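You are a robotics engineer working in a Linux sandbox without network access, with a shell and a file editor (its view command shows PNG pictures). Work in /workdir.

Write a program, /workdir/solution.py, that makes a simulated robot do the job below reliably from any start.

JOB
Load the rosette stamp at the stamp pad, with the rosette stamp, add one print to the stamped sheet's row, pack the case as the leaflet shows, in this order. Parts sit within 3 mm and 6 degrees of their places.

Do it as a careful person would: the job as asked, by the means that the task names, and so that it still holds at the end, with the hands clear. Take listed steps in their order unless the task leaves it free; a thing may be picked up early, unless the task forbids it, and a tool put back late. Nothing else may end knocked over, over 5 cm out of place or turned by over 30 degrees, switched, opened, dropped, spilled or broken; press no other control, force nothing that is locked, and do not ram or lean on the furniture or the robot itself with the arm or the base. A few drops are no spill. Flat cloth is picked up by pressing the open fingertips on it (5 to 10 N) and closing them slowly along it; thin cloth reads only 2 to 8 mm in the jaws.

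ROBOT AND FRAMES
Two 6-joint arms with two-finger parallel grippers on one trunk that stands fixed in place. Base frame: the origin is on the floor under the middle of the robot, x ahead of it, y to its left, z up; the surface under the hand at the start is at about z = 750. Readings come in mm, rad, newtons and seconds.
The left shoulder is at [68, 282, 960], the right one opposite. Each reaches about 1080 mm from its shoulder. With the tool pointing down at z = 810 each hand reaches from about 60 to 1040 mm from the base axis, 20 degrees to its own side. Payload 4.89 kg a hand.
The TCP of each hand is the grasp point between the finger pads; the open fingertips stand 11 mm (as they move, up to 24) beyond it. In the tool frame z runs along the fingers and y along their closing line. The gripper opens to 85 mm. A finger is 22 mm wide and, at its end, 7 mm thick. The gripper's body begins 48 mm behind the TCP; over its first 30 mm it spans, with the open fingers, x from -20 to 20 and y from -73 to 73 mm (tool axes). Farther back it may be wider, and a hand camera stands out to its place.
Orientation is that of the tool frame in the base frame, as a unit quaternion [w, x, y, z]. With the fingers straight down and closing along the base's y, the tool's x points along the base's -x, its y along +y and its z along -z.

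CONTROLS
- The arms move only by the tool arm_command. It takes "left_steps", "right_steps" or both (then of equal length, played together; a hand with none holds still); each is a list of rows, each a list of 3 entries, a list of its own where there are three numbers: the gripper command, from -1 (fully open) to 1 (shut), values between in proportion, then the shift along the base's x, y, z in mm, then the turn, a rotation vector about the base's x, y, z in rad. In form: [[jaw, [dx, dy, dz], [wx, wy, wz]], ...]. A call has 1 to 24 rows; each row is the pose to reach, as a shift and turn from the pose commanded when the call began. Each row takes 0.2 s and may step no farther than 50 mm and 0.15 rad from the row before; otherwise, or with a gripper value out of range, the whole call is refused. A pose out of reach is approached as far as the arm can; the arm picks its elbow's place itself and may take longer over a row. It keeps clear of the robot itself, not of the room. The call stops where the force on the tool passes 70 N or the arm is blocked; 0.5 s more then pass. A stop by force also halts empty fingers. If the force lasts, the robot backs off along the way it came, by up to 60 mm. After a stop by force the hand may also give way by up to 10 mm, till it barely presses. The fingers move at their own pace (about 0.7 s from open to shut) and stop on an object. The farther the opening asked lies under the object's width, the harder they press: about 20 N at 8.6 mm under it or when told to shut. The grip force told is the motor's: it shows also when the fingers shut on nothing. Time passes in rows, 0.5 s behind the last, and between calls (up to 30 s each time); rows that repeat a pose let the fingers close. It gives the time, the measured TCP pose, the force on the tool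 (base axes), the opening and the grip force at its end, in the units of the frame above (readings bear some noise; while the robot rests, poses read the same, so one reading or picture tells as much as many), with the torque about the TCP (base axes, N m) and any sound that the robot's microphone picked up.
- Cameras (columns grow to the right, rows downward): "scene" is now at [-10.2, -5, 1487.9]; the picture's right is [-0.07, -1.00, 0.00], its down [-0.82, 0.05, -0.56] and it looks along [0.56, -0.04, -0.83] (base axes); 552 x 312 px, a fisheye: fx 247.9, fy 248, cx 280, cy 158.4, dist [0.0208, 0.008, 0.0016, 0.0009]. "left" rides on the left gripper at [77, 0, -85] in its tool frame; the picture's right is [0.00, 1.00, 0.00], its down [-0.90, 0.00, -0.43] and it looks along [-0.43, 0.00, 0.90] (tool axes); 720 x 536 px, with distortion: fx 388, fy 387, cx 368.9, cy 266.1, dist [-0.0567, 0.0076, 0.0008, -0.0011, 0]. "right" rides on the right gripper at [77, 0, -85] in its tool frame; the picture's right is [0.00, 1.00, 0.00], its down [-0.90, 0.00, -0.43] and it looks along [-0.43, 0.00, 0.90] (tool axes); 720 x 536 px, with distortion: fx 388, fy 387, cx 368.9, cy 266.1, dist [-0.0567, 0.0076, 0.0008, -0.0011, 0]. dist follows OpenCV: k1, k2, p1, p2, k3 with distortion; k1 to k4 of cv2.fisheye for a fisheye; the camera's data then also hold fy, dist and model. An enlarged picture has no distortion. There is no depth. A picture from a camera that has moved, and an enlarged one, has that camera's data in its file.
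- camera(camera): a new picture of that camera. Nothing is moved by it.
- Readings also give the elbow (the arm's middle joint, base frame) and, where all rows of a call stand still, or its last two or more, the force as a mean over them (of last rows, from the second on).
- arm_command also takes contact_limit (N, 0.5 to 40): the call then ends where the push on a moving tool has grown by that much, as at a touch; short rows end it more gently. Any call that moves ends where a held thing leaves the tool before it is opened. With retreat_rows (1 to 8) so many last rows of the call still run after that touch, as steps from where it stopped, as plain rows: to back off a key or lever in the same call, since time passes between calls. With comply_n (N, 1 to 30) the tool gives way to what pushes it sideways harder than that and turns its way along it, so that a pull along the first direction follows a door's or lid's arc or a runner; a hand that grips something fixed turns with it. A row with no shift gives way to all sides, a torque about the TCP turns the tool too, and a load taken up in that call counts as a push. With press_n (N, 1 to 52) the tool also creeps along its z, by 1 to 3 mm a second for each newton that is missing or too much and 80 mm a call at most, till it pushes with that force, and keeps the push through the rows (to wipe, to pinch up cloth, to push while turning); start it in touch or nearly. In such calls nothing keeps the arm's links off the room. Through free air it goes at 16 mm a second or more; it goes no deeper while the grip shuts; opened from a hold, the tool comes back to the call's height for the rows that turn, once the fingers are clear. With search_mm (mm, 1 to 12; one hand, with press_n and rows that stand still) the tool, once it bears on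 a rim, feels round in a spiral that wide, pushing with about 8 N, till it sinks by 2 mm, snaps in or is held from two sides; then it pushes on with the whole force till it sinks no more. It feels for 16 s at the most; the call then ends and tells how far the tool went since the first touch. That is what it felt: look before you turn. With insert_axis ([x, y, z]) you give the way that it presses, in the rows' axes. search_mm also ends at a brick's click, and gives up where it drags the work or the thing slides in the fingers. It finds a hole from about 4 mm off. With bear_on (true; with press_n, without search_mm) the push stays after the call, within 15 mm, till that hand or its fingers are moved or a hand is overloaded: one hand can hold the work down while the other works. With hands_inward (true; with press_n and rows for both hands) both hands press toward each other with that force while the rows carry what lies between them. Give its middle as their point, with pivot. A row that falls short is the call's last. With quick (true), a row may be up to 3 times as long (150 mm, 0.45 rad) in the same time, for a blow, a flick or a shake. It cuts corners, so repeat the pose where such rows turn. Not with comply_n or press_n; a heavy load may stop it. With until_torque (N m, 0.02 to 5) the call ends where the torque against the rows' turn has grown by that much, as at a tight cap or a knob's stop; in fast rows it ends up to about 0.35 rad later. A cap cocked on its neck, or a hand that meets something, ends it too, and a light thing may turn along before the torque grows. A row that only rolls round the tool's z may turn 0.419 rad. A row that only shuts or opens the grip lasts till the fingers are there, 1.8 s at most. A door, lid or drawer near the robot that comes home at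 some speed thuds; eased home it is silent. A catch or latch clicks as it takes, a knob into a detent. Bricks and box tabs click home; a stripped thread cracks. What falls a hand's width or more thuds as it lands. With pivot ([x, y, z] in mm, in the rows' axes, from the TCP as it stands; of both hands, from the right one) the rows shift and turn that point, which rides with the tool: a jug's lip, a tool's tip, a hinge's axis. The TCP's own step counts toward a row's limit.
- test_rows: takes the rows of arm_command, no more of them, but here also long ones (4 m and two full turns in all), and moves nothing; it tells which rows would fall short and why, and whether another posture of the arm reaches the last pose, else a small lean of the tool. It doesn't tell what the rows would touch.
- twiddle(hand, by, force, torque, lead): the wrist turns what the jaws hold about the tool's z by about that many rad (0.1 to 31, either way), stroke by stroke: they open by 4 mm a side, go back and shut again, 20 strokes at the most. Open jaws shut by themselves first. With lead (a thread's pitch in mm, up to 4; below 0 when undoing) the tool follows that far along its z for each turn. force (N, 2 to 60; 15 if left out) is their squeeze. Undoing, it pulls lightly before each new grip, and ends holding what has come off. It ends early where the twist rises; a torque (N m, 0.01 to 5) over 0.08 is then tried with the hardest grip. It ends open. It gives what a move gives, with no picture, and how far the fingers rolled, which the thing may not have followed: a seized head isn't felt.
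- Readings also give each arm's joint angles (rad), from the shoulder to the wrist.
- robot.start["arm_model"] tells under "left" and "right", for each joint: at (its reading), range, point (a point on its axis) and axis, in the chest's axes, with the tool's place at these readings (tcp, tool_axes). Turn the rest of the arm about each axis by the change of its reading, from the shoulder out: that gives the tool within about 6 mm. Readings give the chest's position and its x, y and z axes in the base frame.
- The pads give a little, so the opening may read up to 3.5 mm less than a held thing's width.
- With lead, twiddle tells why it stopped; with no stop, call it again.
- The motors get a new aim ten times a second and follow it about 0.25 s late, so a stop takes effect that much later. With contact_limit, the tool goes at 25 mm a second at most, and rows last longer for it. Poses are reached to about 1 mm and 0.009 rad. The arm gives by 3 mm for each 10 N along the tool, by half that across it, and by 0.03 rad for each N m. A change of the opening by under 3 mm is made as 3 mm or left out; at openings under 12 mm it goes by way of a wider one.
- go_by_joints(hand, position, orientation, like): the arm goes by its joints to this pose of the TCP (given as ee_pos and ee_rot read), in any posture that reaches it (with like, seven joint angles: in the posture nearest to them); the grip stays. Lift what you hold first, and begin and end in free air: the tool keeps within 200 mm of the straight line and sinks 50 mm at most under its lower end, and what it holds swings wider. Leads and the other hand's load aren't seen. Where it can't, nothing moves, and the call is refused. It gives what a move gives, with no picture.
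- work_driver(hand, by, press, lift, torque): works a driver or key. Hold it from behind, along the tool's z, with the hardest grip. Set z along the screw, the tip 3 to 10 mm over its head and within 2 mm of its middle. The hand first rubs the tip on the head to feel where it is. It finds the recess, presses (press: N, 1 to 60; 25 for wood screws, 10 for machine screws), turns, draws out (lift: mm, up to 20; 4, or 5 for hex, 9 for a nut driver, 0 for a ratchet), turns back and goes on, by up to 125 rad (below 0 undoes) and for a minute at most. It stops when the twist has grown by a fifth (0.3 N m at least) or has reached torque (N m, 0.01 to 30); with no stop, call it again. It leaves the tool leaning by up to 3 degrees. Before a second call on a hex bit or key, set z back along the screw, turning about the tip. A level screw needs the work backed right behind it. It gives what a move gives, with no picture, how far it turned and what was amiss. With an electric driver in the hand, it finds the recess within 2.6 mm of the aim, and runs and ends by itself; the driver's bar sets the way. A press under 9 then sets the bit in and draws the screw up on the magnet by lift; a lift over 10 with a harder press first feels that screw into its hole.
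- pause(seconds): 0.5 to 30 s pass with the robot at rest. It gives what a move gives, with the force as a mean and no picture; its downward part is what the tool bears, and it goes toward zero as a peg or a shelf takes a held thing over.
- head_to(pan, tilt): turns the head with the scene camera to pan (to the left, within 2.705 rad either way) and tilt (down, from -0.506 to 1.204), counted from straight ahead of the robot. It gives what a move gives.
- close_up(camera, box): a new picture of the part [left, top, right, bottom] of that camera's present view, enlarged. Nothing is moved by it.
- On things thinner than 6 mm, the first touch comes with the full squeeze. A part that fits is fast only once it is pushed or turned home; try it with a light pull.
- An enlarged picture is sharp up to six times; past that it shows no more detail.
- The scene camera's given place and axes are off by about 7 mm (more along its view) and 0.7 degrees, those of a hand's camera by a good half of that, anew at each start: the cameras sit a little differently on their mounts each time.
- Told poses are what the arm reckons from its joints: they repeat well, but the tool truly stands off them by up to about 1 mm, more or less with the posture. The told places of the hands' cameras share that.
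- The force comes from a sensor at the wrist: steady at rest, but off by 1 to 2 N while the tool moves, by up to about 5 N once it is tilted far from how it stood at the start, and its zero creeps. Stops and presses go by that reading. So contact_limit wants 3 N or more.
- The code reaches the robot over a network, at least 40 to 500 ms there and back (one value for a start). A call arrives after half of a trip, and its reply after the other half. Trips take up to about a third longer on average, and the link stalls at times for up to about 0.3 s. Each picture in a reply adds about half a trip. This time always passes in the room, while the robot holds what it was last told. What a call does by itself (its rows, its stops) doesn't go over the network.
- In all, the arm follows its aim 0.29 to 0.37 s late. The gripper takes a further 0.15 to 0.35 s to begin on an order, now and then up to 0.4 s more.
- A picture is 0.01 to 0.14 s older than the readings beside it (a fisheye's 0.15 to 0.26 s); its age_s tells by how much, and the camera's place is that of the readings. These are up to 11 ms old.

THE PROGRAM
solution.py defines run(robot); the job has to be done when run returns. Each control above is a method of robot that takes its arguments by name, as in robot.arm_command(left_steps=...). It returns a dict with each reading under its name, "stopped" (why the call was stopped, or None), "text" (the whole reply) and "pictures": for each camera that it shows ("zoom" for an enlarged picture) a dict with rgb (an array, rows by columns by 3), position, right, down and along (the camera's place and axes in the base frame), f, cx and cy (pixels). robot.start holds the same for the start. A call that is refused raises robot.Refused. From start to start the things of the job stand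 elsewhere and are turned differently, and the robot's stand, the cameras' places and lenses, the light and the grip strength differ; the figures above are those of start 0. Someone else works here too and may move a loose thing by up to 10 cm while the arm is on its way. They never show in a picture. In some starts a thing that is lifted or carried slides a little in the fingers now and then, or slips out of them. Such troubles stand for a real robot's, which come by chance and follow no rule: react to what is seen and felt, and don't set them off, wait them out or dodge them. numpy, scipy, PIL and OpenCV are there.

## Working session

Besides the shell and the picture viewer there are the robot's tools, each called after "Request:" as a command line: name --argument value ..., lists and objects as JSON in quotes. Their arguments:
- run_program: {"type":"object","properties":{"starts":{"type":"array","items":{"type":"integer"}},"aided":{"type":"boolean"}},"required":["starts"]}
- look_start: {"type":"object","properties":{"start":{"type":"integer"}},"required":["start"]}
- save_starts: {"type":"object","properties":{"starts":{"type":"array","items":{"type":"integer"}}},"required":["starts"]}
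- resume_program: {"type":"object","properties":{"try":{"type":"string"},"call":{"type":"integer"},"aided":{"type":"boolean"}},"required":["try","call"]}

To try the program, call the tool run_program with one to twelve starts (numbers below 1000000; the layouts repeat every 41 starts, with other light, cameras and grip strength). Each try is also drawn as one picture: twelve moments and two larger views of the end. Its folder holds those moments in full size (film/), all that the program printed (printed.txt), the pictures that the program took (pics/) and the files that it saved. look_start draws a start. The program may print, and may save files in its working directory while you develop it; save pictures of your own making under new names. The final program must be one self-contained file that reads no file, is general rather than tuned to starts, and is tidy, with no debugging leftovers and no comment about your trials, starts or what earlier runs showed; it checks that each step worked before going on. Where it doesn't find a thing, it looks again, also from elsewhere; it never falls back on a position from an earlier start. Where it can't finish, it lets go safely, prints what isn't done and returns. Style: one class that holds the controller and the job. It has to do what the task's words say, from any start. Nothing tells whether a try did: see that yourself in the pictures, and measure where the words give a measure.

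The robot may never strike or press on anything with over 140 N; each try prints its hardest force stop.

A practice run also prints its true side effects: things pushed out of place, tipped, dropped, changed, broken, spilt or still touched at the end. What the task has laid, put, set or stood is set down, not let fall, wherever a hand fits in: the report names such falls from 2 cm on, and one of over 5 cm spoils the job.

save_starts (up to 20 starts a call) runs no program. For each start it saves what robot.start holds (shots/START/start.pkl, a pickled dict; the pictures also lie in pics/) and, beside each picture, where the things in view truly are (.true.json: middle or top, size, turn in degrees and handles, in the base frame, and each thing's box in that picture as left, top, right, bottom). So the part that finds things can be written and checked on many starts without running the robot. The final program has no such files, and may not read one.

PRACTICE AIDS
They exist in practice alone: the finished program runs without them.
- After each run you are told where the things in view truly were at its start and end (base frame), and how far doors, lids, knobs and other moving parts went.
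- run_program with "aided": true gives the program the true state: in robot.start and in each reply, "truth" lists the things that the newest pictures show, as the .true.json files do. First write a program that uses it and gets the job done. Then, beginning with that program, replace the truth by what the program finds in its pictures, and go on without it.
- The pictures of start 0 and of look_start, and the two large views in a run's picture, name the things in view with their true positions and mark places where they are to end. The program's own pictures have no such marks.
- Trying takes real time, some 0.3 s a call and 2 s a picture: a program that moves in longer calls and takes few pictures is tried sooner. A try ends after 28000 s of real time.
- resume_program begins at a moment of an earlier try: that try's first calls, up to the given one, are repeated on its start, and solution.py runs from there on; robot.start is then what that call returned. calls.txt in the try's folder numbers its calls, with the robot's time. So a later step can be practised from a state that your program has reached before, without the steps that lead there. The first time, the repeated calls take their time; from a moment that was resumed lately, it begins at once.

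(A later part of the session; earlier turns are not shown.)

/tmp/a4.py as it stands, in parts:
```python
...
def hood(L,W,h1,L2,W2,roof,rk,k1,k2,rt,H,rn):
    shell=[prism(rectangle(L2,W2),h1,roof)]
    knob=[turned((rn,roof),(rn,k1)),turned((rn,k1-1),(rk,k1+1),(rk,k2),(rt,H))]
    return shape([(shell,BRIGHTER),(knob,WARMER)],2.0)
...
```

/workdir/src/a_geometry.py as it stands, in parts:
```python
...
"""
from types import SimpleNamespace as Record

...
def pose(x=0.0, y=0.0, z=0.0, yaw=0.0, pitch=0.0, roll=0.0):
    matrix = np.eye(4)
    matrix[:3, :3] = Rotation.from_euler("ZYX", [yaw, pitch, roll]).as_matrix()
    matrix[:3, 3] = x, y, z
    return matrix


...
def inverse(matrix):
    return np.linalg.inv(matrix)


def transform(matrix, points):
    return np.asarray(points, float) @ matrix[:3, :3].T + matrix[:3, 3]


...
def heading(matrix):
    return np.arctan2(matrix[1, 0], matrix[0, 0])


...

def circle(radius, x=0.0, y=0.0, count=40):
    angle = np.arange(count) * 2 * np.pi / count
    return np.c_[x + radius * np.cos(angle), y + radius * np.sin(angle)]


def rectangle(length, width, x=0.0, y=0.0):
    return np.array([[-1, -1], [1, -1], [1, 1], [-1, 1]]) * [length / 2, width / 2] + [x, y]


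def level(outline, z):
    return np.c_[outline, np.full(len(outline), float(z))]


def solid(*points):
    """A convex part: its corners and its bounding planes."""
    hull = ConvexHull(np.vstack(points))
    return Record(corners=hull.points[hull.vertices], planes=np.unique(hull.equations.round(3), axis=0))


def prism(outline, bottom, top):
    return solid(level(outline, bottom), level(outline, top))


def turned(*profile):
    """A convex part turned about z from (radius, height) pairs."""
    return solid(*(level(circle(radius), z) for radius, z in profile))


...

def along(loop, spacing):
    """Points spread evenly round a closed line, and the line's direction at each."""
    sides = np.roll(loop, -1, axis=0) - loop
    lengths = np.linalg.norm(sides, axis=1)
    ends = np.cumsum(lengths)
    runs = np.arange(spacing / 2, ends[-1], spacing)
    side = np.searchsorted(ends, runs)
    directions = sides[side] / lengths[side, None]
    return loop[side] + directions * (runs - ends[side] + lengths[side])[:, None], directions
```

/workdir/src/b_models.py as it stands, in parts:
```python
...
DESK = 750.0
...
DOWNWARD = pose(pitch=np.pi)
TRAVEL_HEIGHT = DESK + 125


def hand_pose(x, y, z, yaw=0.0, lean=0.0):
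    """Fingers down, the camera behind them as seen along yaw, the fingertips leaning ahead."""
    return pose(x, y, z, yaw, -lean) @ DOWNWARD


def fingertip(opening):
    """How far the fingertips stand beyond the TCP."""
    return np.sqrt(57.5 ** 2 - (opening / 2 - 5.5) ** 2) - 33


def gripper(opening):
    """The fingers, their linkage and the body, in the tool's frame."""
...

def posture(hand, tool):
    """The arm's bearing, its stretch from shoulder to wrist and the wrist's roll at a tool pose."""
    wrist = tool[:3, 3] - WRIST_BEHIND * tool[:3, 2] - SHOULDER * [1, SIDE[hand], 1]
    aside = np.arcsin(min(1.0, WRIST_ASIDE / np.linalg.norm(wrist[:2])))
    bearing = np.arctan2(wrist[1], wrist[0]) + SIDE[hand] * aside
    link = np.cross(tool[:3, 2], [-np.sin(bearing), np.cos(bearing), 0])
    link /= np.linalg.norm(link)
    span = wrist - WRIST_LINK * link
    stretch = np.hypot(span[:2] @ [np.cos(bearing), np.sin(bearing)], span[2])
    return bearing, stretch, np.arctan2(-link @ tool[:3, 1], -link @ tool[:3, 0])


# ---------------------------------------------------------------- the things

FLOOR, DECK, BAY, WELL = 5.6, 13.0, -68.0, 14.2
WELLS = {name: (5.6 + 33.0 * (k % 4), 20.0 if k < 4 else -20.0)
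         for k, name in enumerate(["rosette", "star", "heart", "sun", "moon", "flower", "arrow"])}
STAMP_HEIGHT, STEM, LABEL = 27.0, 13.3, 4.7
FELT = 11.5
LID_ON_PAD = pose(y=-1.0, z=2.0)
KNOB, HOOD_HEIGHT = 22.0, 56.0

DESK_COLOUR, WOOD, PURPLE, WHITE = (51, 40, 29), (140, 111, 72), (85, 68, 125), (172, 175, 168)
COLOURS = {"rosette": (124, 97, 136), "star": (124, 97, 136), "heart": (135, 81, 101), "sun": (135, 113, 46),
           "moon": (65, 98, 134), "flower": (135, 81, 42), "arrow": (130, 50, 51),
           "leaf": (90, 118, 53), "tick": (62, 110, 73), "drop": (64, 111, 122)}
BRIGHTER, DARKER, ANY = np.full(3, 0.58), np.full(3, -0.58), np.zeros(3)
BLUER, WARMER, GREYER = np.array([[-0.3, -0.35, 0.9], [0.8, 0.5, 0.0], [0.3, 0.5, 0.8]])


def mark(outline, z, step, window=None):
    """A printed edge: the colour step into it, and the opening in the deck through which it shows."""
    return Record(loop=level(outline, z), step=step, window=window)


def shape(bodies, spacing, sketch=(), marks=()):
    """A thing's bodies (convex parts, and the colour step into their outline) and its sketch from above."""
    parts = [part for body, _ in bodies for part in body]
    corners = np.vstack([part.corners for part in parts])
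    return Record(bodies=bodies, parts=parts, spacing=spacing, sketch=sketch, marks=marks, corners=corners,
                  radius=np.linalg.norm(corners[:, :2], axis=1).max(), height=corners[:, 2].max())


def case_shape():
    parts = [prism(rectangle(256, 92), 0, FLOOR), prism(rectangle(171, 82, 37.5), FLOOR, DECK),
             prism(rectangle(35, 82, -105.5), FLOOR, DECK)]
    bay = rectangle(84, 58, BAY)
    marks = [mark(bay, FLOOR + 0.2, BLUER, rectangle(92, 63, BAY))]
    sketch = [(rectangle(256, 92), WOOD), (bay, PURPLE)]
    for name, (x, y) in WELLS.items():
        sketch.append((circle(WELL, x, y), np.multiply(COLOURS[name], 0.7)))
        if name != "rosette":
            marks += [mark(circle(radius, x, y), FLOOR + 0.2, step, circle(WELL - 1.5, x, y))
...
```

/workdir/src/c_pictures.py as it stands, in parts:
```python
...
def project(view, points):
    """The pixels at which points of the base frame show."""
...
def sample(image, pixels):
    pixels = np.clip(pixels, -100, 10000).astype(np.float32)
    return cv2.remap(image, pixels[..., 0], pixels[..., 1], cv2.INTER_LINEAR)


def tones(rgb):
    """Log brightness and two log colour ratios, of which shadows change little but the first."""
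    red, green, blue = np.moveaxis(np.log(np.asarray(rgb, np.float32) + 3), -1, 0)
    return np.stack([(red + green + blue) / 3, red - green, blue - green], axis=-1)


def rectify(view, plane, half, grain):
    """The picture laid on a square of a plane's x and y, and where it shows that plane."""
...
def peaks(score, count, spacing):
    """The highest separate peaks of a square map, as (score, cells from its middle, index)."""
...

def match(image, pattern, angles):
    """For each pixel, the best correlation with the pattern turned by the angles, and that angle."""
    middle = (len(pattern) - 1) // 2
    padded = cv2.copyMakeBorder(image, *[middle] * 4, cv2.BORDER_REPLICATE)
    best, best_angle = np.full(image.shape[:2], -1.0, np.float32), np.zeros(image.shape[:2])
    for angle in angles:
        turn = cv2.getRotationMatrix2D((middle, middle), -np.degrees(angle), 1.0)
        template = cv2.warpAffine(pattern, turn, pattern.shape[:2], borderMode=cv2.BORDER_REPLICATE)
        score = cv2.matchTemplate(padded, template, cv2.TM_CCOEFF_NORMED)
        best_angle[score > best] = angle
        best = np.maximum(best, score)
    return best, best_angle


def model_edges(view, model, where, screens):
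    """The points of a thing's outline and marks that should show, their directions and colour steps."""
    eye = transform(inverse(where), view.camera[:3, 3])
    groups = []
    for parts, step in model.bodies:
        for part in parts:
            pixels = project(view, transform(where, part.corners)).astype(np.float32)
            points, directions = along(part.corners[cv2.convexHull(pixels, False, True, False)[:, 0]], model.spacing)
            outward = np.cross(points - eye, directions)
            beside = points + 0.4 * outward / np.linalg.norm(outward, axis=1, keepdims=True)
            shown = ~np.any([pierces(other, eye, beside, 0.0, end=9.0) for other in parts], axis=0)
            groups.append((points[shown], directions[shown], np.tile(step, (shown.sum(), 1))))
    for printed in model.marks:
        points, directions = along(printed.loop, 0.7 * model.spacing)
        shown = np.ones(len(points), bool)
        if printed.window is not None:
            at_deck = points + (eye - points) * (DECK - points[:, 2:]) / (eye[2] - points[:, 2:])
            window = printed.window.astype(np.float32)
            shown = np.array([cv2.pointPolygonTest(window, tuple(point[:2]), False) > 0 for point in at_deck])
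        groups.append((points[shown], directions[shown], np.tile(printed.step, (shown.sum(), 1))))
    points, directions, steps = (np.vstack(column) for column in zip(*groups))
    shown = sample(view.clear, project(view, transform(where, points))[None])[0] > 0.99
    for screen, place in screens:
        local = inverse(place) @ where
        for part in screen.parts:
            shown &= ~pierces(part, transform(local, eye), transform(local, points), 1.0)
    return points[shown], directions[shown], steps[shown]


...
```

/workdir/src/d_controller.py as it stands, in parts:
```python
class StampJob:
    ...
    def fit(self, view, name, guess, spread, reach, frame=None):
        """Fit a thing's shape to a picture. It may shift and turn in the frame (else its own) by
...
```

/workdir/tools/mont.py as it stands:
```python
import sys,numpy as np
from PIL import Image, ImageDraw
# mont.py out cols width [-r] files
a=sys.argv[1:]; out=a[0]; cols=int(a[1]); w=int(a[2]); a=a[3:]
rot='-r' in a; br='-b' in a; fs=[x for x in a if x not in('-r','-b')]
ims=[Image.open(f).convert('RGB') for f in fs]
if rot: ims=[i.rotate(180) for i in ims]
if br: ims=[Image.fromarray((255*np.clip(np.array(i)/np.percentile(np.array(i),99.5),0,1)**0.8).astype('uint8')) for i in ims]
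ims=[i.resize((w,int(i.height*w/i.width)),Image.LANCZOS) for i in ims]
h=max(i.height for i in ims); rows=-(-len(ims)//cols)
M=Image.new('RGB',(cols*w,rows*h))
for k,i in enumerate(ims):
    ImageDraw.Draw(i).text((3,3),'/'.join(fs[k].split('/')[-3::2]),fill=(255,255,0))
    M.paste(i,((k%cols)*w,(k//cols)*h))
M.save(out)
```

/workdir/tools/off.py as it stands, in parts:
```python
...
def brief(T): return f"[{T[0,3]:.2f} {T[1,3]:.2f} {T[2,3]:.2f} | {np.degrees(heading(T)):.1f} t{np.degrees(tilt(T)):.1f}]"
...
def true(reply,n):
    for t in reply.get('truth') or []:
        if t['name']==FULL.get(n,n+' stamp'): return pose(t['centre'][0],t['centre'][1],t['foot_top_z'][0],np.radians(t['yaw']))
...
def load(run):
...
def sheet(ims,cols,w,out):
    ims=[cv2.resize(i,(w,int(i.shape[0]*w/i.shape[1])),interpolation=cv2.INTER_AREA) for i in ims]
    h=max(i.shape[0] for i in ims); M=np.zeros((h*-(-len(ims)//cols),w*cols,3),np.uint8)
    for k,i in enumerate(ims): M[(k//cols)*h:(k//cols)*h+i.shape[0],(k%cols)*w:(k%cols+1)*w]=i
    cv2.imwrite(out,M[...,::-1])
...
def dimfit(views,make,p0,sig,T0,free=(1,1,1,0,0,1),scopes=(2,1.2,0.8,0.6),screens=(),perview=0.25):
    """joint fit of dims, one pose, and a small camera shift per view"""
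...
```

```bash
cd /workdir && sed -i 's/^    prev=r$/    prev={**prev,**r}/' /tmp/a5.py && python3 /tmp/a5.py; python3 - <<'EOF'
import pickle
log,_=pickle.load(open('/workdir/runs/011_start0/log.pkl','rb'))
for k in (2,3,67,70): print(k,log[k][0],[x for x in log[k][2]], log[k][2]['text'][:900])
EOF
```

```text
1 left 9 [-229.3   80.6  -17.6] err [0.1 0.  0. ] [-0. -2.  0.] 2.6 None
2 right 6 [-65.9 122.   46.5] err [-0.3  0.4 -0.3] [-0.  0.  0.] 2.0 None
4 right 12 [   5.5   10.3 -194. ] err [0.09 0.31 0.33] [-1.7  1.   3.3] 4.5 None
6 right 20 [-2.3 18.9 -0.3] err [ 0.48 -0.32  0.18] [-2.8  5.6 -4.9] 5.1 None
7 right 4 [-0.4  3.  -0. ] err [-0.44  0.01 -0.26] [ 0.4 -2.4  0.3] 1.6 None
9 right 14 [-60.  -17.8 -10.3] err [ 0.18 -0.76  0.09] [ 4.5 -4.2  1.5] 3.9 None
11 right 8 [91.7 11.3  6.7] err [-0.73  0.47 -0.02] [-5.7  4.1  0.4] 2.7 None
13 right 6 [149.8 -18.5  34.9] err [ 0.36 -0.2  -0.7 ] [ 6.5 -1.5  2.4] 2.8 None
15 right 8 [-99.2 -13.7  -6.7] err [ 0.3  -0.11  1.04] [-0.7  1.8  1.7] 2.8 None
17 right 17 [52.5 67.6 20.1] err [-0.42  0.19  0.17] [-1.4 -1.8 -2.8] 4.5 None
19 right 20 [  5.3 -36.    6.3] err [ 0.58 -0.4  -0.68] [-0.8 -3.7  1.5] 5.1 None
20 right 11 [  2.8 -18.9   3.3] err [-0.7   1.15 -0.  ] [1.4 1.1 1.5] 3.0 None
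22 right 12 [-73.9 -93.8 -40. ] err [ 0.47 -0.33  0.21] [-0.5  4.9 -2.1] 3.6 None
24 right 13 [-231.9 -312.8  130. ] err [-0.5 -0.1  0.2] [-4.  2.  4.] 3.7 None
25 left 20 [ 106.3 -646.1 -143.8] err [-0.4   0.34  0.22] [-1.1  1.7  0.9] 5.0 None
27 left 20 [13.6 13.8 -0.2] err [ 0.31  0.04 -0.21] [ 0.2 -1.8  1.2] 5.1 None
28 left 4 [ 2.1  2.2 -0. ] err [-0.15 -0.17  0.03] [-0.3 -0.4 -3.8] 1.6 None
64 left 20 [-18.5  28.4   4.1] err [ 0.18  0.09 -0.1 ] [0.5 0.6 1. ] 5.1 None
65 left 9 [ -6.8  10.5 -68.7] err [-0.29 -0.07  0.01] [ 4.5 -3.   2.1] 2.6 None
66 left 3 [  0.1  -0.  -29.9] err [-0.02 -0.27 -0.09] [-2.7 -0.8  3.1] 1.4 None
67 left 1 [0. 0. 0.] err [ 0.1 -0.1  0.2] [-0.8  2.7 -0. ] 2.0 None
68 left 4 [-0.1  0.4 19.9] err [-0.02  0.63  0.01] [-1.7  1.  -5.8] 1.6 None
69 left 5 [-130.2   61.8   -2. ] err [ 0.    0.   -0.39] [-2.8 -5.7  5.7] 1.8 None
70 left 11 [  0.    0.  -21.6] err [ 0.5  -0.3   2.21] [ 0.   2.8 -2.8] 3.1 stopped in row 11 (left hand): the force on the tool changed by as much as was asked; the commanded pose now lies on the row's line, as far along as the tool got
71 left 1 [0. 0. 0.] err [0.  0.  0.1] [0. 0. 0.] 1.4 None
72 left 3 [-0.5  0.3 99.7] err [-0.7  -0.1  -0.49] [ 0.   2.8 -2.8] 1.4 None
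74 left 20 [186.8 -79.9   1.2] err [ 0.27 -0.02 -0.1 ] [-0.7  4.3  3.4] 5.1 None
75 left 2 [  9.8  -4.2 -24.7] err [-0.13  0.    0.95] [ 4.2  3.1 -0. ] 1.2 None
right [-4.37  0.36 -0.8 ] [-3.43 -3.97  3.56] [ 0.   -0.09  0.05] [0. 0.] 0.104
right [-4.39  0.24 -1.61] [-3.91 -3.89  3.48] [ 0.01 -0.08  0.04] [ 0.36 -0.09] 0.1
right [-4.38  0.39 -0.84] [-3.4  -3.92  3.52] [ 0.   -0.09  0.09] [0. 0.] 0.103
right [-4.4   0.27 -1.6 ] [-3.87 -3.86  3.45] [ 0.01 -0.08  0.07] [ 0.35 -0.09] 0.1
left [-1.56  0.65  0.47] [-2.54 -5.49 -3.21] [0.04 0.11 0.23] [0. 0.] 0.117
left [-1.51  0.67  1.27] [-2.47 -5.69 -3.4 ] [0.04 0.1  0.25] [-0.32 -0.1 ] 0.114
left [-1.65  0.77  0.23] [-2.54 -5.08 -3.31] [0.04 0.11 0.5 ] [0. 0.] 0.116
left [-1.61  0.79  1.36] [-2.48 -5.26 -3.55] [0.04 0.1  0.53] [-0.44 -0.15] 0.115
2 arm_command ['stopped', 'text', 'time', 'left_ee_pos', 'left_ee_rot', 'left_ft_force', 'left_moment', 'left_opening', 'left_gripper_force', 'left_joint angles', 'left_elbow', 'right_ee_pos', 'right_ee_rot', 'right_ft_force', 'right_moment', 'right_opening', 'right_gripper_force', 'right_joint angles', 'right_elbow', "right joints allow a turn about the tool's z of", 'chest position', 'chest axes', 'head pan, tilt', 'truth', 'pictures'] time: 4.6
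left_ee_pos: [449.9, 400.1, 1050.0]
left_ee_rot: [0.0, 0.0, 1.0, 0.0]
left_ft_force: [-0.1, -0.1, 0.6]
left_moment: [0.0, -0.01, -0.02]
left_opening: 85.0
left_gripper_force: 0.1
left_joint angles: [-0.3, -0.281, 0.0, 2.047, 1.768, 1.571, -0.298]
left_elbow: [-51.2, 378.9, 1367.9]
right_ee_pos: [559.7, -249.6, 1099.7]
right_ee_rot: [0.0, 0.0, 1.0, 0.0]
right_ft_force: [0.0, -0.6, 0.1]
right_moment: [0.08, -0.01, 0.01]
right_opening: 85.0
right_gripper_force: 0.2
right_joint angles: [0.072, 0.049, 0.0, 1.63, 1.679, 1.571, 0.072]
right_elbow: [80.9, -411.1, 1384.1]
right joints allow a turn about the tool's z of: [2.967, -3.142]
chest position: [-0.1, -0.1, 960.1]
chest axes: [[1.0, 0.0, 0.0], [0.0, 1.0, 0.0], [0.0, 0.0, 1.0]]
head pan, tilt: [-0.066, 0.974]
3 camera ['stopped', 'text', 'taken', 'truth', 'pictures'] taken
67 arm_command ['stopped', 'text', 'time', 'left_ee_pos', 'left_ee_rot', 'left_ft_force', 'left_mean force', 'left_moment', 'left_opening', 'left_gripper_force', 'left_joint angles', 'left_elbow', 'right_ee_pos', 'right_ee_rot', 'right_ft_force', 'right_mean force', 'right_moment', 'right_opening', 'right_gripper_force', 'right_joint angles', 'right_elbow', "left joints allow a turn about the tool's z of", 'chest position', 'chest axes', 'head pan, tilt', 'truth', 'pictures'] time: 141.9
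left_ee_pos: [790.3, 277.2, 776.4]
left_ee_rot: [0.0, 0.491, 0.871, -0.002]
left_ft_force: [0.1, 0.5, 0.7]
left_mean force: [0.07, 0.63, 0.55]
left_moment: [-0.08, 0.01, 0.0]
left_opening: 63.2
left_gripper_force: 19.6
left_joint angles: [0.01, 0.829, 0.0, 1.363, 2.19, 1.569, -1.014]
left_elbow: [372.9, 410.0, 1247.0]
right_ee_pos: [400.0, -650.2, 1049.5]
right_ee_rot: [0.001, -0.002, 1.0, -0.002]
right_ft_force: [-0.2, -0.6, 0.2]
right_mean force: [0.0, -0.6, 0.01]
right_moment: [0.08, -0.03, 0.0]
right_opening: 85.0
right_gripper_force: 0.0
right_joint angles: [-0.929, -0.229, 0.0, 2.011, 1.785, 1.571, -0.93]
right_elbow: [7.9, -339.0, 1374.0]
left joints allow a turn about the tool's z of: [1.92, -4.014]
chest position: [0.0, -0.1, 960.1]
chest axes: [[1.0, 0.0, 0.0], [0.0, 1.0, 0.0], [0.0, 0.0, 1.0]]
head pan, tilt: [-0.066, 0.974]
70 arm_command ['stopped', 'text', 'time', 'left_ee_pos', 'left_ee_rot', 'left_ft_force', 'left_moment', 'left_opening', 'left_gripper_force', 'left_joint angles', 'left_elbow', 'right_ee_pos', 'right_ee_rot', 'right_ft_force', 'right_moment', 'right_opening', 'right_gripper_force', 'right_joint angles', 'right_elbow', "left joints allow a turn about the tool's z of", 'chest position', 'chest axes', 'head pan, tilt', 'stopped in row 11 (left hand)', 'truth', 'pictures'] time: 148.4
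left_ee_pos: [660.5, 339.7, 774.5]
left_ee_rot: [-0.001, 0.708, 0.706, -0.001]
left_ft_force: [-0.2, 0.9, 0.7]
left_moment: [-0.13, -0.05, 0.01]
left_opening: 63.2
left_gripper_force: 19.2
left_joint angles: [-0.091, 0.588, 0.0, 1.841, 2.426, 1.571, -1.663]
left_elbow: [294.9, 433.8, 1314.0]
right_ee_pos: [400.0, -650.2, 1049.5]
right_ee_rot: [0.001, -0.002, 1.0, -0.002]
right_ft_force: [0.0, -0.7, 0.0]
right_moment: [0.08, -0.01, 0.01]
right_opening: 85.0
right_gripper_force: 0.0
right_joint angles: [-0.927, -0.229, 0.0, 2.011, 1.785, 1.571, -0.93]
right_elbow: [7.9, -339.0, 1374.0]
left joints allow a turn about the tool's z of: [1.396, -4.712]
chest position: [0.0, -0.1, 960.1]
chest axes: [[1.0, 0.0, 0.0], [0.0, 1.0, 0.0], [0.0, 0.0, 1.0]]
head pan, tilt: [-0.066, 0.974]
stopped in row 11 (left hand): the force on the tool changed by as much as was asked; the commanded po
```

```bash
cd /workdir && python3 tools/mont.py /tmp/m.png 3 552 -b runs/011_start0/pics/120_scene.png runs/011_start0/pics/122_scene.png shots/7/pics/000_scene.png shots/19/pics/000_scene.png shots/21/pics/000_scene.png shots/31/pics/000_scene.png shots/37/pics/000_scene.png shots/29/pics/000_scene.png shots/3/pics/000_scene.png; python3 - <<'EOF'
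import pickle,numpy as np
L=[];R=[]
for s in range(41):
    d=pickle.load(open(f'/workdir/shots/{s}/start.pkl','rb')); L.append(d['left_ee_pos']); R.append(d['right_ee_pos'])
print(np.min(L,0),np.max(L,0),np.min(R,0),np.max(R,0))
EOF
```

```text
[391.5 106.1 993.2] [ 694.2  624.6 1119.4] [ 400.8 -585.3  990. ] [ 693.9 -116.  1094.1]
```

View /tmp/m.png

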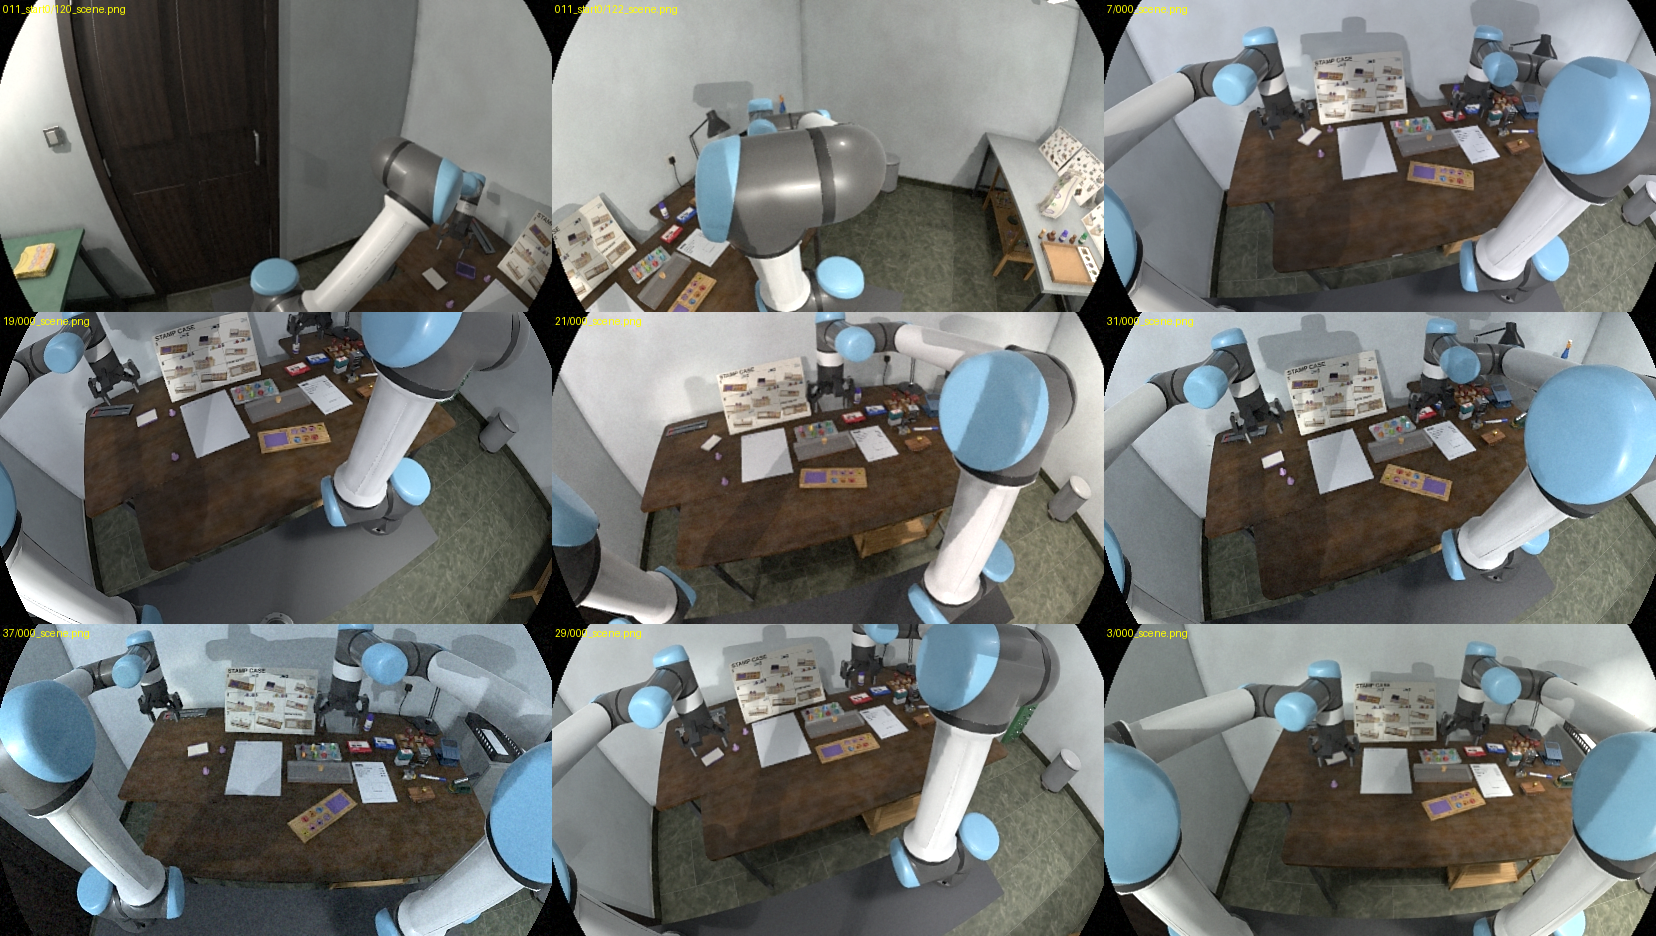

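```bash
cd /workdir
python3 - <<'EOF'
s=open('src/a_geometry.py').read()
s=s.replace("from types import SimpleNamespace as Record","from functools import lru_cache\nfrom itertools import product\nfrom types import SimpleNamespace as Record")
s=s.replace('''def circle(radius, x=0.0, y=0.0, count=40):
    angle = np.arange(count) * 2 * np.pi / count
    return np.c_[x + radius * np.cos(angle), y + radius * np.sin(angle)]
''','''def levelled(matrix, z):
    return pose(*matrix[:2, 3], z, heading(matrix))


def turns(count):
    return np.arange(count) * 2 * np.pi / count


def polar(radii):
    """Points at even angles round the origin, the first on the y axis."""
    angle = turns(len(radii))
    return np.c_[-np.sin(angle), np.cos(angle)] * np.array(radii)[:, None]


def circle(radius, x=0.0, y=0.0, count=40):
    return polar([radius] * count) + [x, y]
''')
s=s.replace('''    """A convex part: its corners and its bounding planes."""
    hull = ConvexHull(np.vstack(points))
    return Record(corners=hull.points[hull.vertices], planes=np.unique(hull.equations.round(3), axis=0))
''','''    """A convex part: its corners, its triangles and its bounding planes."""
    hull = ConvexHull(np.vstack(points))
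    return Record(corners=hull.points[hull.vertices], triangles=hull.points[hull.simplices],
                  planes=np.unique(hull.equations.round(3), axis=0))
''')
s=s.replace('''def along(loop''','''def surface(parts, steps):
    """Points spread over the faces of some parts."""
    shares = np.array([(a, b, steps - a - b) for a in range(steps + 1) for b in range(steps + 1 - a)]) / steps
    return np.unique(np.vstack([(shares @ part.triangles).reshape(-1, 3) for part in parts]).round(1), axis=0)


def clearance(points, obstacles):
    """How far the points keep from the obstacles, given as (shape, pose); 20 if farther."""
    least = 20.0
    for model, where in obstacles:
        local = transform(inverse(where), points)
        near = local[np.all((local > model.corners.min(axis=0) - least) & (local < model.corners.max(axis=0) + least), axis=1)]
        for part in model.parts if len(near) else ():
            least = min(least, (near @ part.planes[:, :3].T + part.planes[:, 3]).max(axis=1).min())
    return least


def along(loop''')
open('src/a_geometry.py','w').write(s)

s=open('src/b_models.py').read()
s=s.replace('''TRAVEL_HEIGHT = DESK + 125
''','''TRAVEL_HEIGHT = DESK + 125
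RESTS = {"left": (380.0, 450.0, 1050.0), "right": (330.0, -660.0, 1050.0)}
GIVE = np.array([0.15, 0.15, 0.3])
''')
s=s.replace('''def posture(hand''','''@lru_cache
def hand_points(opening):
    """Points on the gripper and its camera, in the tool's frame."""
    return surface(gripper(opening) + [prism(rectangle(70, 80, x=65), -115, -78)], 5)


def posture(hand''')
s=s[:s.index("# ---------------------------------------------------------------- the things")]
s+='''# ---------------------------------------------------------------- the things

FLOOR, DECK, BAY, WELL = 5.6, 13.0, -68.0, 14.2
WELLS = {name: (5.6 + 33.0 * (k % 4), 20.0 if k < 4 else -20.0)
         for k, name in enumerate(["rosette", "star", "heart", "sun", "moon", "flower", "arrow"])}
STAMP_HEIGHT, LABEL, PRINT = 27.0, 4.7, 9.0
FELT, TRAY_FLOOR, HOOD_ROOF = 11.5, 4.0, 34.3

DESK_COLOUR, WOOD, PURPLE, WHITE = (51, 40, 29), (140, 111, 72), (85, 68, 125), (172, 175, 168)
COLOURS = {"rosette": (124, 97, 136), "star": (124, 97, 136), "heart": (135, 81, 101), "sun": (135, 113, 46),
           "moon": (65, 98, 134), "flower": (135, 81, 42), "arrow": (130, 50, 51),
           "leaf": (90, 118, 53), "tick": (62, 110, 73), "drop": (64, 111, 122)}
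BRIGHTER, DARKER, ANY = np.full(3, 0.58), np.full(3, -0.58), np.zeros(3)
BLUER, WARMER, GREYER = np.array([[-0.3, -0.35, 0.9], [0.8, 0.5, 0.0], [0.3, 0.5, 0.8]])


def mark(outline, z, step, window=None):
    """A printed edge: the colour step into it, and the opening in the deck through which it shows."""
    return Record(loop=level(outline, z), step=step, window=window)


def shape(bodies, spacing, sketch=(), marks=(), **handling):
    """A thing's bodies (convex parts, and the colour step into their outline), the spacing of its
    edge points, its sketch from above and, if it is handled, its grips and its width in them."""
    parts = [part for body, _ in bodies for part in body]
    corners = np.vstack([part.corners for part in parts])
    return Record(bodies=bodies, parts=parts, spacing=spacing, sketch=sketch, marks=marks, corners=corners,
                  radius=np.linalg.norm(corners[:, :2], axis=1).max(), height=corners[:, 2].max(), **handling)


def pinch(width, x, z, yaw, lean=0.0):
    """The tool's pose in a thing's frame with the fingertips at x and their lowest corner at z."""
    return hand_pose(x, 0, z + 11 * abs(np.sin(lean)), yaw, lean) @ pose(z=-fingertip(width))


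def case_shape():
    parts = [prism(rectangle(256, 92), 0, FLOOR), prism(rectangle(144, 82, 51), FLOOR, DECK),
             prism(rectangle(8, 82, -119), FLOOR, DECK)]
    parts += [prism(rectangle(27, 8.5, x, y), FLOOR, DECK) for x, y in rectangle(67, 73.5, BAY)]
    bay = rectangle(84, 58, BAY)
    marks = [mark(bay, FLOOR + 0.2, BLUER, rectangle(92, 63, BAY))]
    sketch = [(rectangle(256, 92), WOOD), (bay, PURPLE)]
    for name, (x, y) in WELLS.items():
        sketch.append((circle(WELL, x, y), np.multiply(COLOURS[name], 0.7)))
        if name != "rosette":
            marks += [mark(circle(radius, x, y), FLOOR + 0.2, step, circle(WELL - 1.5, x, y))
                      for radius, step in ((10.97, DARKER), (9.57, BRIGHTER))]
    outline = [parts[0], prism(rectangle(171, 82, 37.5), FLOOR, DECK), prism(rectangle(35, 82, -105.5), FLOOR, DECK)]
    model = shape([(outline, WARMER)], 2.5, sketch, marks)
    model.parts = parts
    return model


def pad_shape():
    rims = [level(np.vstack([circle(radius, x, y, 16) for x, y in rectangle(80, 54)]), z)
            for radius, z in ((2.4, 0.4), (3, 1), (3, 12.3), (2.4, 12.9))]
    parts = [solid(*rims), prism(rectangle(83.4, 4.8, y=27.6), 10, 14.2)]
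    felt = rectangle(81, 52.6, y=-1.2)
    grips = [pinch(60, 0, 3.5, yaw, lean) for yaw in turns(2) for lean in (0, 0.25, -0.25, 0.5, -0.5)]
    return shape([(parts, BLUER)], 1.5, [(rectangle(86, 60), PURPLE), (felt, (35, 32, 60))],
                 [mark(felt, 12.6, DARKER)], width=60, grips=grips)


def lid_shape():
    """The lid has no back wall; it is gripped at an end, where its skirt stands out past the pad."""
    parts = [prism(rectangle(91.1, 57, y=-3.05), 11.5, 12.6), prism(rectangle(91.1, 1.5, y=-30.8), 8.8, 12.6)]
    skirt = np.array([[31.5, 0], [31.5, 12.6], [-31.5, 12.6], [-31.5, 8.8], [-23.2, 0]])
    for x in (-44.8, 44.8):
        parts.append(solid(*(np.c_[np.full(len(skirt), x + half), skirt] for half in (-0.75, 0.75))))
    grips = [pose(yaw=end) @ pinch(63, 40.5 + 11 * np.cos(lean), 7, yaw, lean * np.cos(yaw))
             for end in turns(2) for yaw in turns(2) for lean in (0, 0.25, 0.45)]
    return shape([(parts, BRIGHTER)], 1.5, [(rectangle(91, 57, y=-3), WHITE)], width=63, grips=grips)


def hood_shape():
    shell = [prism(rectangle(252.5, 89.1), 8, HOOD_ROOF)]
    knob = [turned((7.9, HOOD_ROOF), (7.9, 43)), turned((7.9, 41.7), (11, 43.7), (11, 53.6), (8.8, 56))]
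    sketch = [(rectangle(254, 90), (71, 68, 67)), (circle(11), WOOD)]
    grips = [pinch(22, 0, 38, np.pi / 2 + yaw, lean) for yaw in turns(2) for lean in (0, 0.2, -0.2)]
    return shape([(shell, GREYER), (knob, WARMER)], 2.0, sketch, width=22, grips=grips)


def stamp_shape(name):
    parts = [turned((13, 3.3), (13.5, 3.8), (13.5, 8), (13.1, 8.4)), turned((6.8, 8), (6.7, 25.5), (5.7, STAMP_HEIGHT))]
    marks = [mark(circle(LABEL), STAMP_HEIGHT, DARKER), mark(circle(0.872 * LABEL), STAMP_HEIGHT, BRIGHTER)]
    grips = [pinch(13.3, 0, 11, yaw, lean) for yaw in turns(24) for lean in (0, 0.25, -0.25, 0.5, -0.5)]
    return shape([(parts, ANY)], 1.0, marks=marks if name != "rosette" else (), width=13.3, grips=grips)


def sheet_shape():
    return shape([([prism(rectangle(210, 297), 0, 0.1)], BRIGHTER)], 3.0, [(rectangle(210, 297), WHITE)])


SHAPES = {"case": case_shape(), "pad": pad_shape(), "lid": lid_shape(), "hood": hood_shape(),
          "sheet": sheet_shape(), **{name: stamp_shape(name) for name in COLOURS}}
LEAFLET = shape([([prism(rectangle(420, 100, y=255), 0, 280)], ANY)], 3.0)
TABLE = shape([([prism(rectangle(3000, 3000), DESK - 30, DESK)], ANY)], 3.0)

# The leaflet's order: what each part goes onto, its place there, and how often its look repeats in a turn.
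PACKING = {"pad": ("case", pose(BAY, 0, FLOOR), 1), "lid": ("pad", pose(0, -1.4, 2), 1),
           **{name: ("case", pose(*WELLS[name], FLOOR), folds) for name, folds in zip(WELLS, (2, 5, 1, 12, 1, 5, 1))},
           "hood": ("case", pose(z=FLOOR), 2)}


def emblem(name):
    """A stamp's emblem as layers of (outlines, inked), in units of its radius."""
    def discs(radius, ring, count):
        return [circle(radius, x, y) for x, y in polar([ring] * count)]

    if name == "rosette":
        wave = 0.92 + 0.045 * np.cos(16 * turns(192))
        return [([polar(wave + 0.055)], 1), ([polar(wave - 0.055)], 0), (discs(0.06, 0.72, 16), 1),
                (discs(0.175, 0.31, 6), 1), (discs(0.145, 0.31, 6), 0), ([circle(0.08)], 1)]
    t = turns(60)
    heart = 0.038 * np.c_[16 * np.sin(t) ** 3, 2.5 + np.cos(np.outer(t, [1, 2, 3, 4])) @ [13, -5, -2, -1]]
    ray = level(rectangle(0.09, 0.27, y=0.615), 0)
    arrow = np.array([[0, 0.68], [-0.5, 0], [-0.19, 0], [-0.19, -0.68], [0.19, -0.68], [0.19, 0], [0.5, 0]])
    figures = {"star": [([polar([0.75, 0.31] * 5)], 1)], "heart": [([heart], 1)], "arrow": [([arrow], 1)],
               "sun": [([circle(0.32)] + [transform(pose(yaw=yaw), ray)[:, :2] for yaw in turns(12)], 1)],
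               "moon": [([circle(0.62)], 1), ([circle(0.52, 0.3, 0.15)], 0)], "flower": [(discs(0.23, 0.43, 5), 1)]}
    return [([circle(1)], 1), ([circle(0.872)], 0)] + figures[name]
'''
open('src/b_models.py','w').write(s)

s=open('src/c_pictures.py').read()
s=s.replace('''def model_edges(''','''def painted(layers, half, grain, ground):
    """A square picture of layers of (outlines, colour) on a plain ground."""
    middle = round(half / grain)
    side = 2 * middle + 1
    fine = np.full((4 * side, 4 * side, np.size(ground)), ground, np.float32)
    for outlines, colour in layers:
        for outline in outlines:
            corners = np.round(((outline / grain + middle) * 4 + 1.5) * 16).astype(np.int32)
            cv2.fillPoly(fine, [corners], np.ravel(colour).astype(float).tolist(), cv2.LINE_8, 4)
    return cv2.resize(fine, (side, side), interpolation=cv2.INTER_AREA)


def read_emblem(view, plane, radius, name):
    """How well an emblem of this radius matches the picture at a plane's origin, and its exact pose."""
    grain = radius / 40
    darkness = -rectify(view, plane, 1.25 * radius, grain)[0][..., 1]
    pattern = cv2.GaussianBlur(painted(emblem(name), 1.05, 1 / 40, 0), (0, 0), 1.0)
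    for image, reach in ((darkness, 1.1), (pattern, 1.05)):
        disc = painted([([circle(reach)], 1)], (len(image) - 1) / 80, 1 / 40, 0) > 0.5
        image[~disc] = image[disc].mean()
    score, angle = match(darkness, pattern, turns(480)[:480 // PACKING[name][2]], padded=False)
    best, cells, index = peaks(score, 1, 1)[0]
    return best, plane @ pose(*(cells * grain), 0, angle[index])


def likeness(image, colour):
    """For each pixel, how near its hue is to a colour's, from 0 to 1."""
    return np.exp(-np.sum((tones(image) - tones(colour))[..., 1:] ** 2, axis=-1) / 0.06)


def model_edges(''')
s=s.replace('''def match(image, pattern, angles):''','''def match(image, pattern, angles, padded=True):''')
s=s.replace('''    padded = cv2.copyMakeBorder(image, *[middle] * 4, cv2.BORDER_REPLICATE)
    best, best_angle = np.full(image.shape[:2], -1.0, np.float32), np.zeros(image.shape[:2])
''','''    if padded:
        image = cv2.copyMakeBorder(image, *[middle] * 4, cv2.BORDER_REPLICATE)
    best, best_angle = -1.0, 0.0
''').replace('''        score = cv2.matchTemplate(padded, template, cv2.TM_CCOEFF_NORMED)
        best_angle[score > best] = angle
        best = np.maximum(best, score)
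''','''        score = cv2.matchTemplate(image, template, cv2.TM_CCOEFF_NORMED)
        best, best_angle = np.maximum(best, score), np.where(score > best, angle, best_angle)
''')
s=s.replace("transform(local, points), 1.0)","transform(local, points), 0.3)")
open('src/c_pictures.py','w').write(s)
EOF
cat > /tmp/a6.py <<'EOF'
import sys,time; sys.path.insert(0,'/workdir/tools')
from off import *
j,log,V,_=load('011_start0'); K=list(V)
ims=[]
def pair(v,P,r,n):
    a=rectify(v,P,1.25*r,r/80)[0][...,1]; a=(a-a.min())/(np.percentile(a,95)-a.min()); b=1-painted(emblem(n),1.25,1/80,0)
    return np.ascontiguousarray((np.clip(np.dstack([a,a,a*0.5+b*0.5]),0,1)*255).astype(np.uint8)[::-1])
for i in range(16,22):
    v=V[K[i]](); n='star' if i<20 else 'rosette'; T=true(log[0][2],n)
    T,q=j.fit(v,n,levelled(T,750),[2,2,3,0,0,0],2); t=time.time()
    r={m:read_emblem(v,T@pose(z=27),LABEL,m) for m in WELLS}
    print(n,brief(T),{m:round(float(s),2) for m,(s,P) in r.items()},brief(r[n][1]),round(time.time()-t,1))
    if i in(16,20,21): ims.append(pair(v,r[n][1],LABEL,n))
v=V[K[4]](); C=pose(561,-235,750,np.radians(-85.2))
for n in WELLS:
    s,P=read_emblem(v,C@pose(*WELLS[n],5.8),10.97,n); print(n,s,brief(inverse(C)@P)); ims.append(pair(v,P,10.97,n))
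sheet(ims,5,260,'/tmp/m.png')
def pad(L,W,y,z):
    m=pad_shape(); m.marks=[mark(rectangle(L,W,y=y),z,DARKER)]; return m
dimfit([V[K[i]]() for i in (28,29,30,31,32)],pad,dict(L=81,W=52.6,y=-1.2,z=12.6),{},pose(818.2,233.2,750.7,np.radians(-58.8)))
EOF
python3 /tmp/a6.py
```

```text
star [627.30 169.02 750.24 | -60.0 t0.0] {'rosette': 0.41, 'star': 0.97, 'heart': 0.75, 'sun': 0.67, 'moon': 0.47, 'flower': 0.65, 'arrow': 0.73} [627.30 169.02 777.24 | -60.0 t0.0] 1.1
star [628.18 168.71 750.42 | -60.0 t0.0] {'rosette': 0.41, 'star': 0.97, 'heart': 0.75, 'sun': 0.67, 'moon': 0.47, 'flower': 0.65, 'arrow': 0.74} [628.18 168.71 777.42 | -60.0 t0.0] 1.1
star [627.09 168.80 750.94 | -60.0 t0.0] {'rosette': 0.4, 'star': 0.97, 'heart': 0.75, 'sun': 0.67, 'moon': 0.47, 'flower': 0.65, 'arrow': 0.74} [627.09 168.80 777.94 | 11.3 t0.0] 1.0
star [628.25 168.31 750.40 | -60.0 t0.0] {'rosette': 0.39, 'star': 0.94, 'heart': 0.73, 'sun': 0.65, 'moon': 0.45, 'flower': 0.61, 'arrow': 0.72} [628.25 168.31 777.40 | 11.3 t0.0] 1.1
rosette [869.50 141.42 750.86 | -109.0 t0.0] {'rosette': 0.7, 'star': 0.32, 'heart': 0.26, 'sun': 0.39, 'moon': 0.3, 'flower': 0.2, 'arrow': 0.36} [869.50 141.42 777.86 | 70.2 t0.0] 1.1
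rosette [869.89 141.12 750.40 | -109.0 t0.0] {'rosette': 0.71, 'star': 0.33, 'heart': 0.26, 'sun': 0.4, 'moon': 0.3, 'flower': 0.21, 'arrow': 0.37} [869.96 140.97 777.40 | 70.2 t0.0] 1.2
rosette 0.5604898 [5.60 19.73 5.80 | 179.2 t0.0]
star 0.8068941 [38.60 19.73 5.80 | 71.3 t0.0]
heart 0.8391835 [71.60 19.73 5.80 | 1.5 t0.0]
sun 0.7931476 [104.60 20.00 5.80 | 0.8 t0.0]
moon 0.833448 [5.60 -20.27 5.80 | 2.3 t0.0]
flower 0.8254252 [38.60 -20.00 5.80 | 0.8 t0.0]
arrow 0.740125 [71.60 -20.00 5.80 | -0.8 t0.0]
{'L': np.float64(81.54), 'W': np.float64(52.93), 'y': np.float64(-1.34), 'z': np.float64(12.68)} [818.21 233.33 750.66 | -58.8 t0.0] med 0.064
[[-0.18  0.33 -0.02  0.17 -0.35]
 [ 0.29  0.33 -0.07 -0.54 -0.02]
 [-0.06  0.07  0.05  0.02  0.04]]
```

View /tmp/m.png

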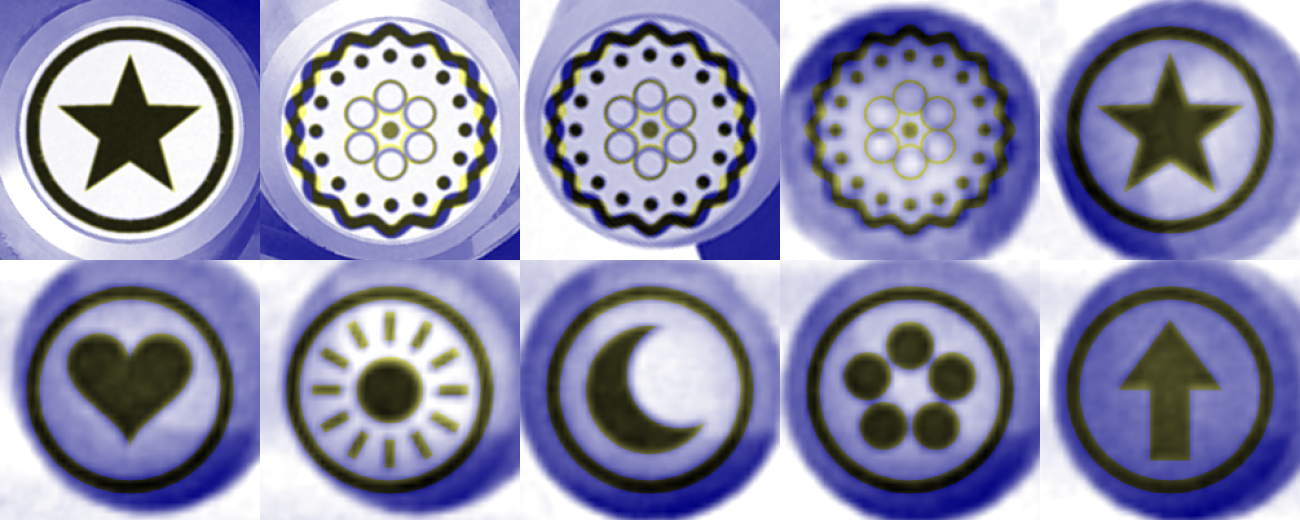

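```bash
cd /workdir && cat > /tmp/a7.py <<'EOF'
import sys,time; sys.path.insert(0,'/workdir/tools')
from off import *
j,log,V,_=load('011_start0'); K=list(V)
v=V[K[20]](); T,q=j.fit(v,'rosette',levelled(true(log[0][2],'rosette'),750),[2,2,3,0,0,0],2); P=read_emblem(v,T@pose(z=27),LABEL,'rosette')[1]
for r in np.arange(0.0,1.1,0.04):
    pts=transform(P,level(polar([r*LABEL]*360),0)); a=sample(v.rgb[...,1],project(v,pts)[None])[0]; F=np.fft.rfft(a)/180; k=np.argmax(abs(F[3:]))+3
    print(round(r,2),a.mean().round(),a.min().round(),k,abs(F[k]).round(),np.degrees(np.angle(F[k])).round())
EOF
python3 /tmp/a7.py
```

```text
0.0 64.0 64.0 3 0.0 0.0
0.04 64.0 62.0 3 1.0 99.0
0.08 80.0 66.0 7 1.0 -126.0
0.12 119.0 117.0 3 1.0 -64.0
0.16 112.0 86.0 6 9.0 177.0
0.2 85.0 63.0 6 14.0 177.0
0.24 100.0 61.0 6 24.0 -3.0
0.28 104.0 65.0 6 23.0 -2.0
0.32 106.0 64.0 6 20.0 -4.0
0.36 106.0 62.0 6 17.0 -3.0
0.4 105.0 66.0 18 16.0 171.0
0.44 100.0 63.0 12 19.0 -6.0
0.48 104.0 62.0 6 21.0 178.0
0.52 118.0 114.0 6 0.0 -22.0
0.56 117.0 115.0 6 0.0 93.0
0.6 118.0 115.0 16 0.0 -29.0
0.64 116.0 81.0 16 4.0 173.0
0.68 86.0 28.0 16 46.0 171.0
0.72 77.0 27.0 16 52.0 171.0
0.76 85.0 28.0 16 48.0 171.0
0.8 113.0 66.0 16 9.0 174.0
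0.84 91.0 29.0 14 39.0 -7.0
0.88 62.0 29.0 14 46.0 -8.0
0.92 38.0 30.0 14 10.0 -8.0
0.96 43.0 29.0 14 19.0 172.0
1.0 69.0 28.0 14 51.0 172.0
1.04 103.0 38.0 14 25.0 172.0
1.08 91.0 76.0 3 2.0 -40.0
```

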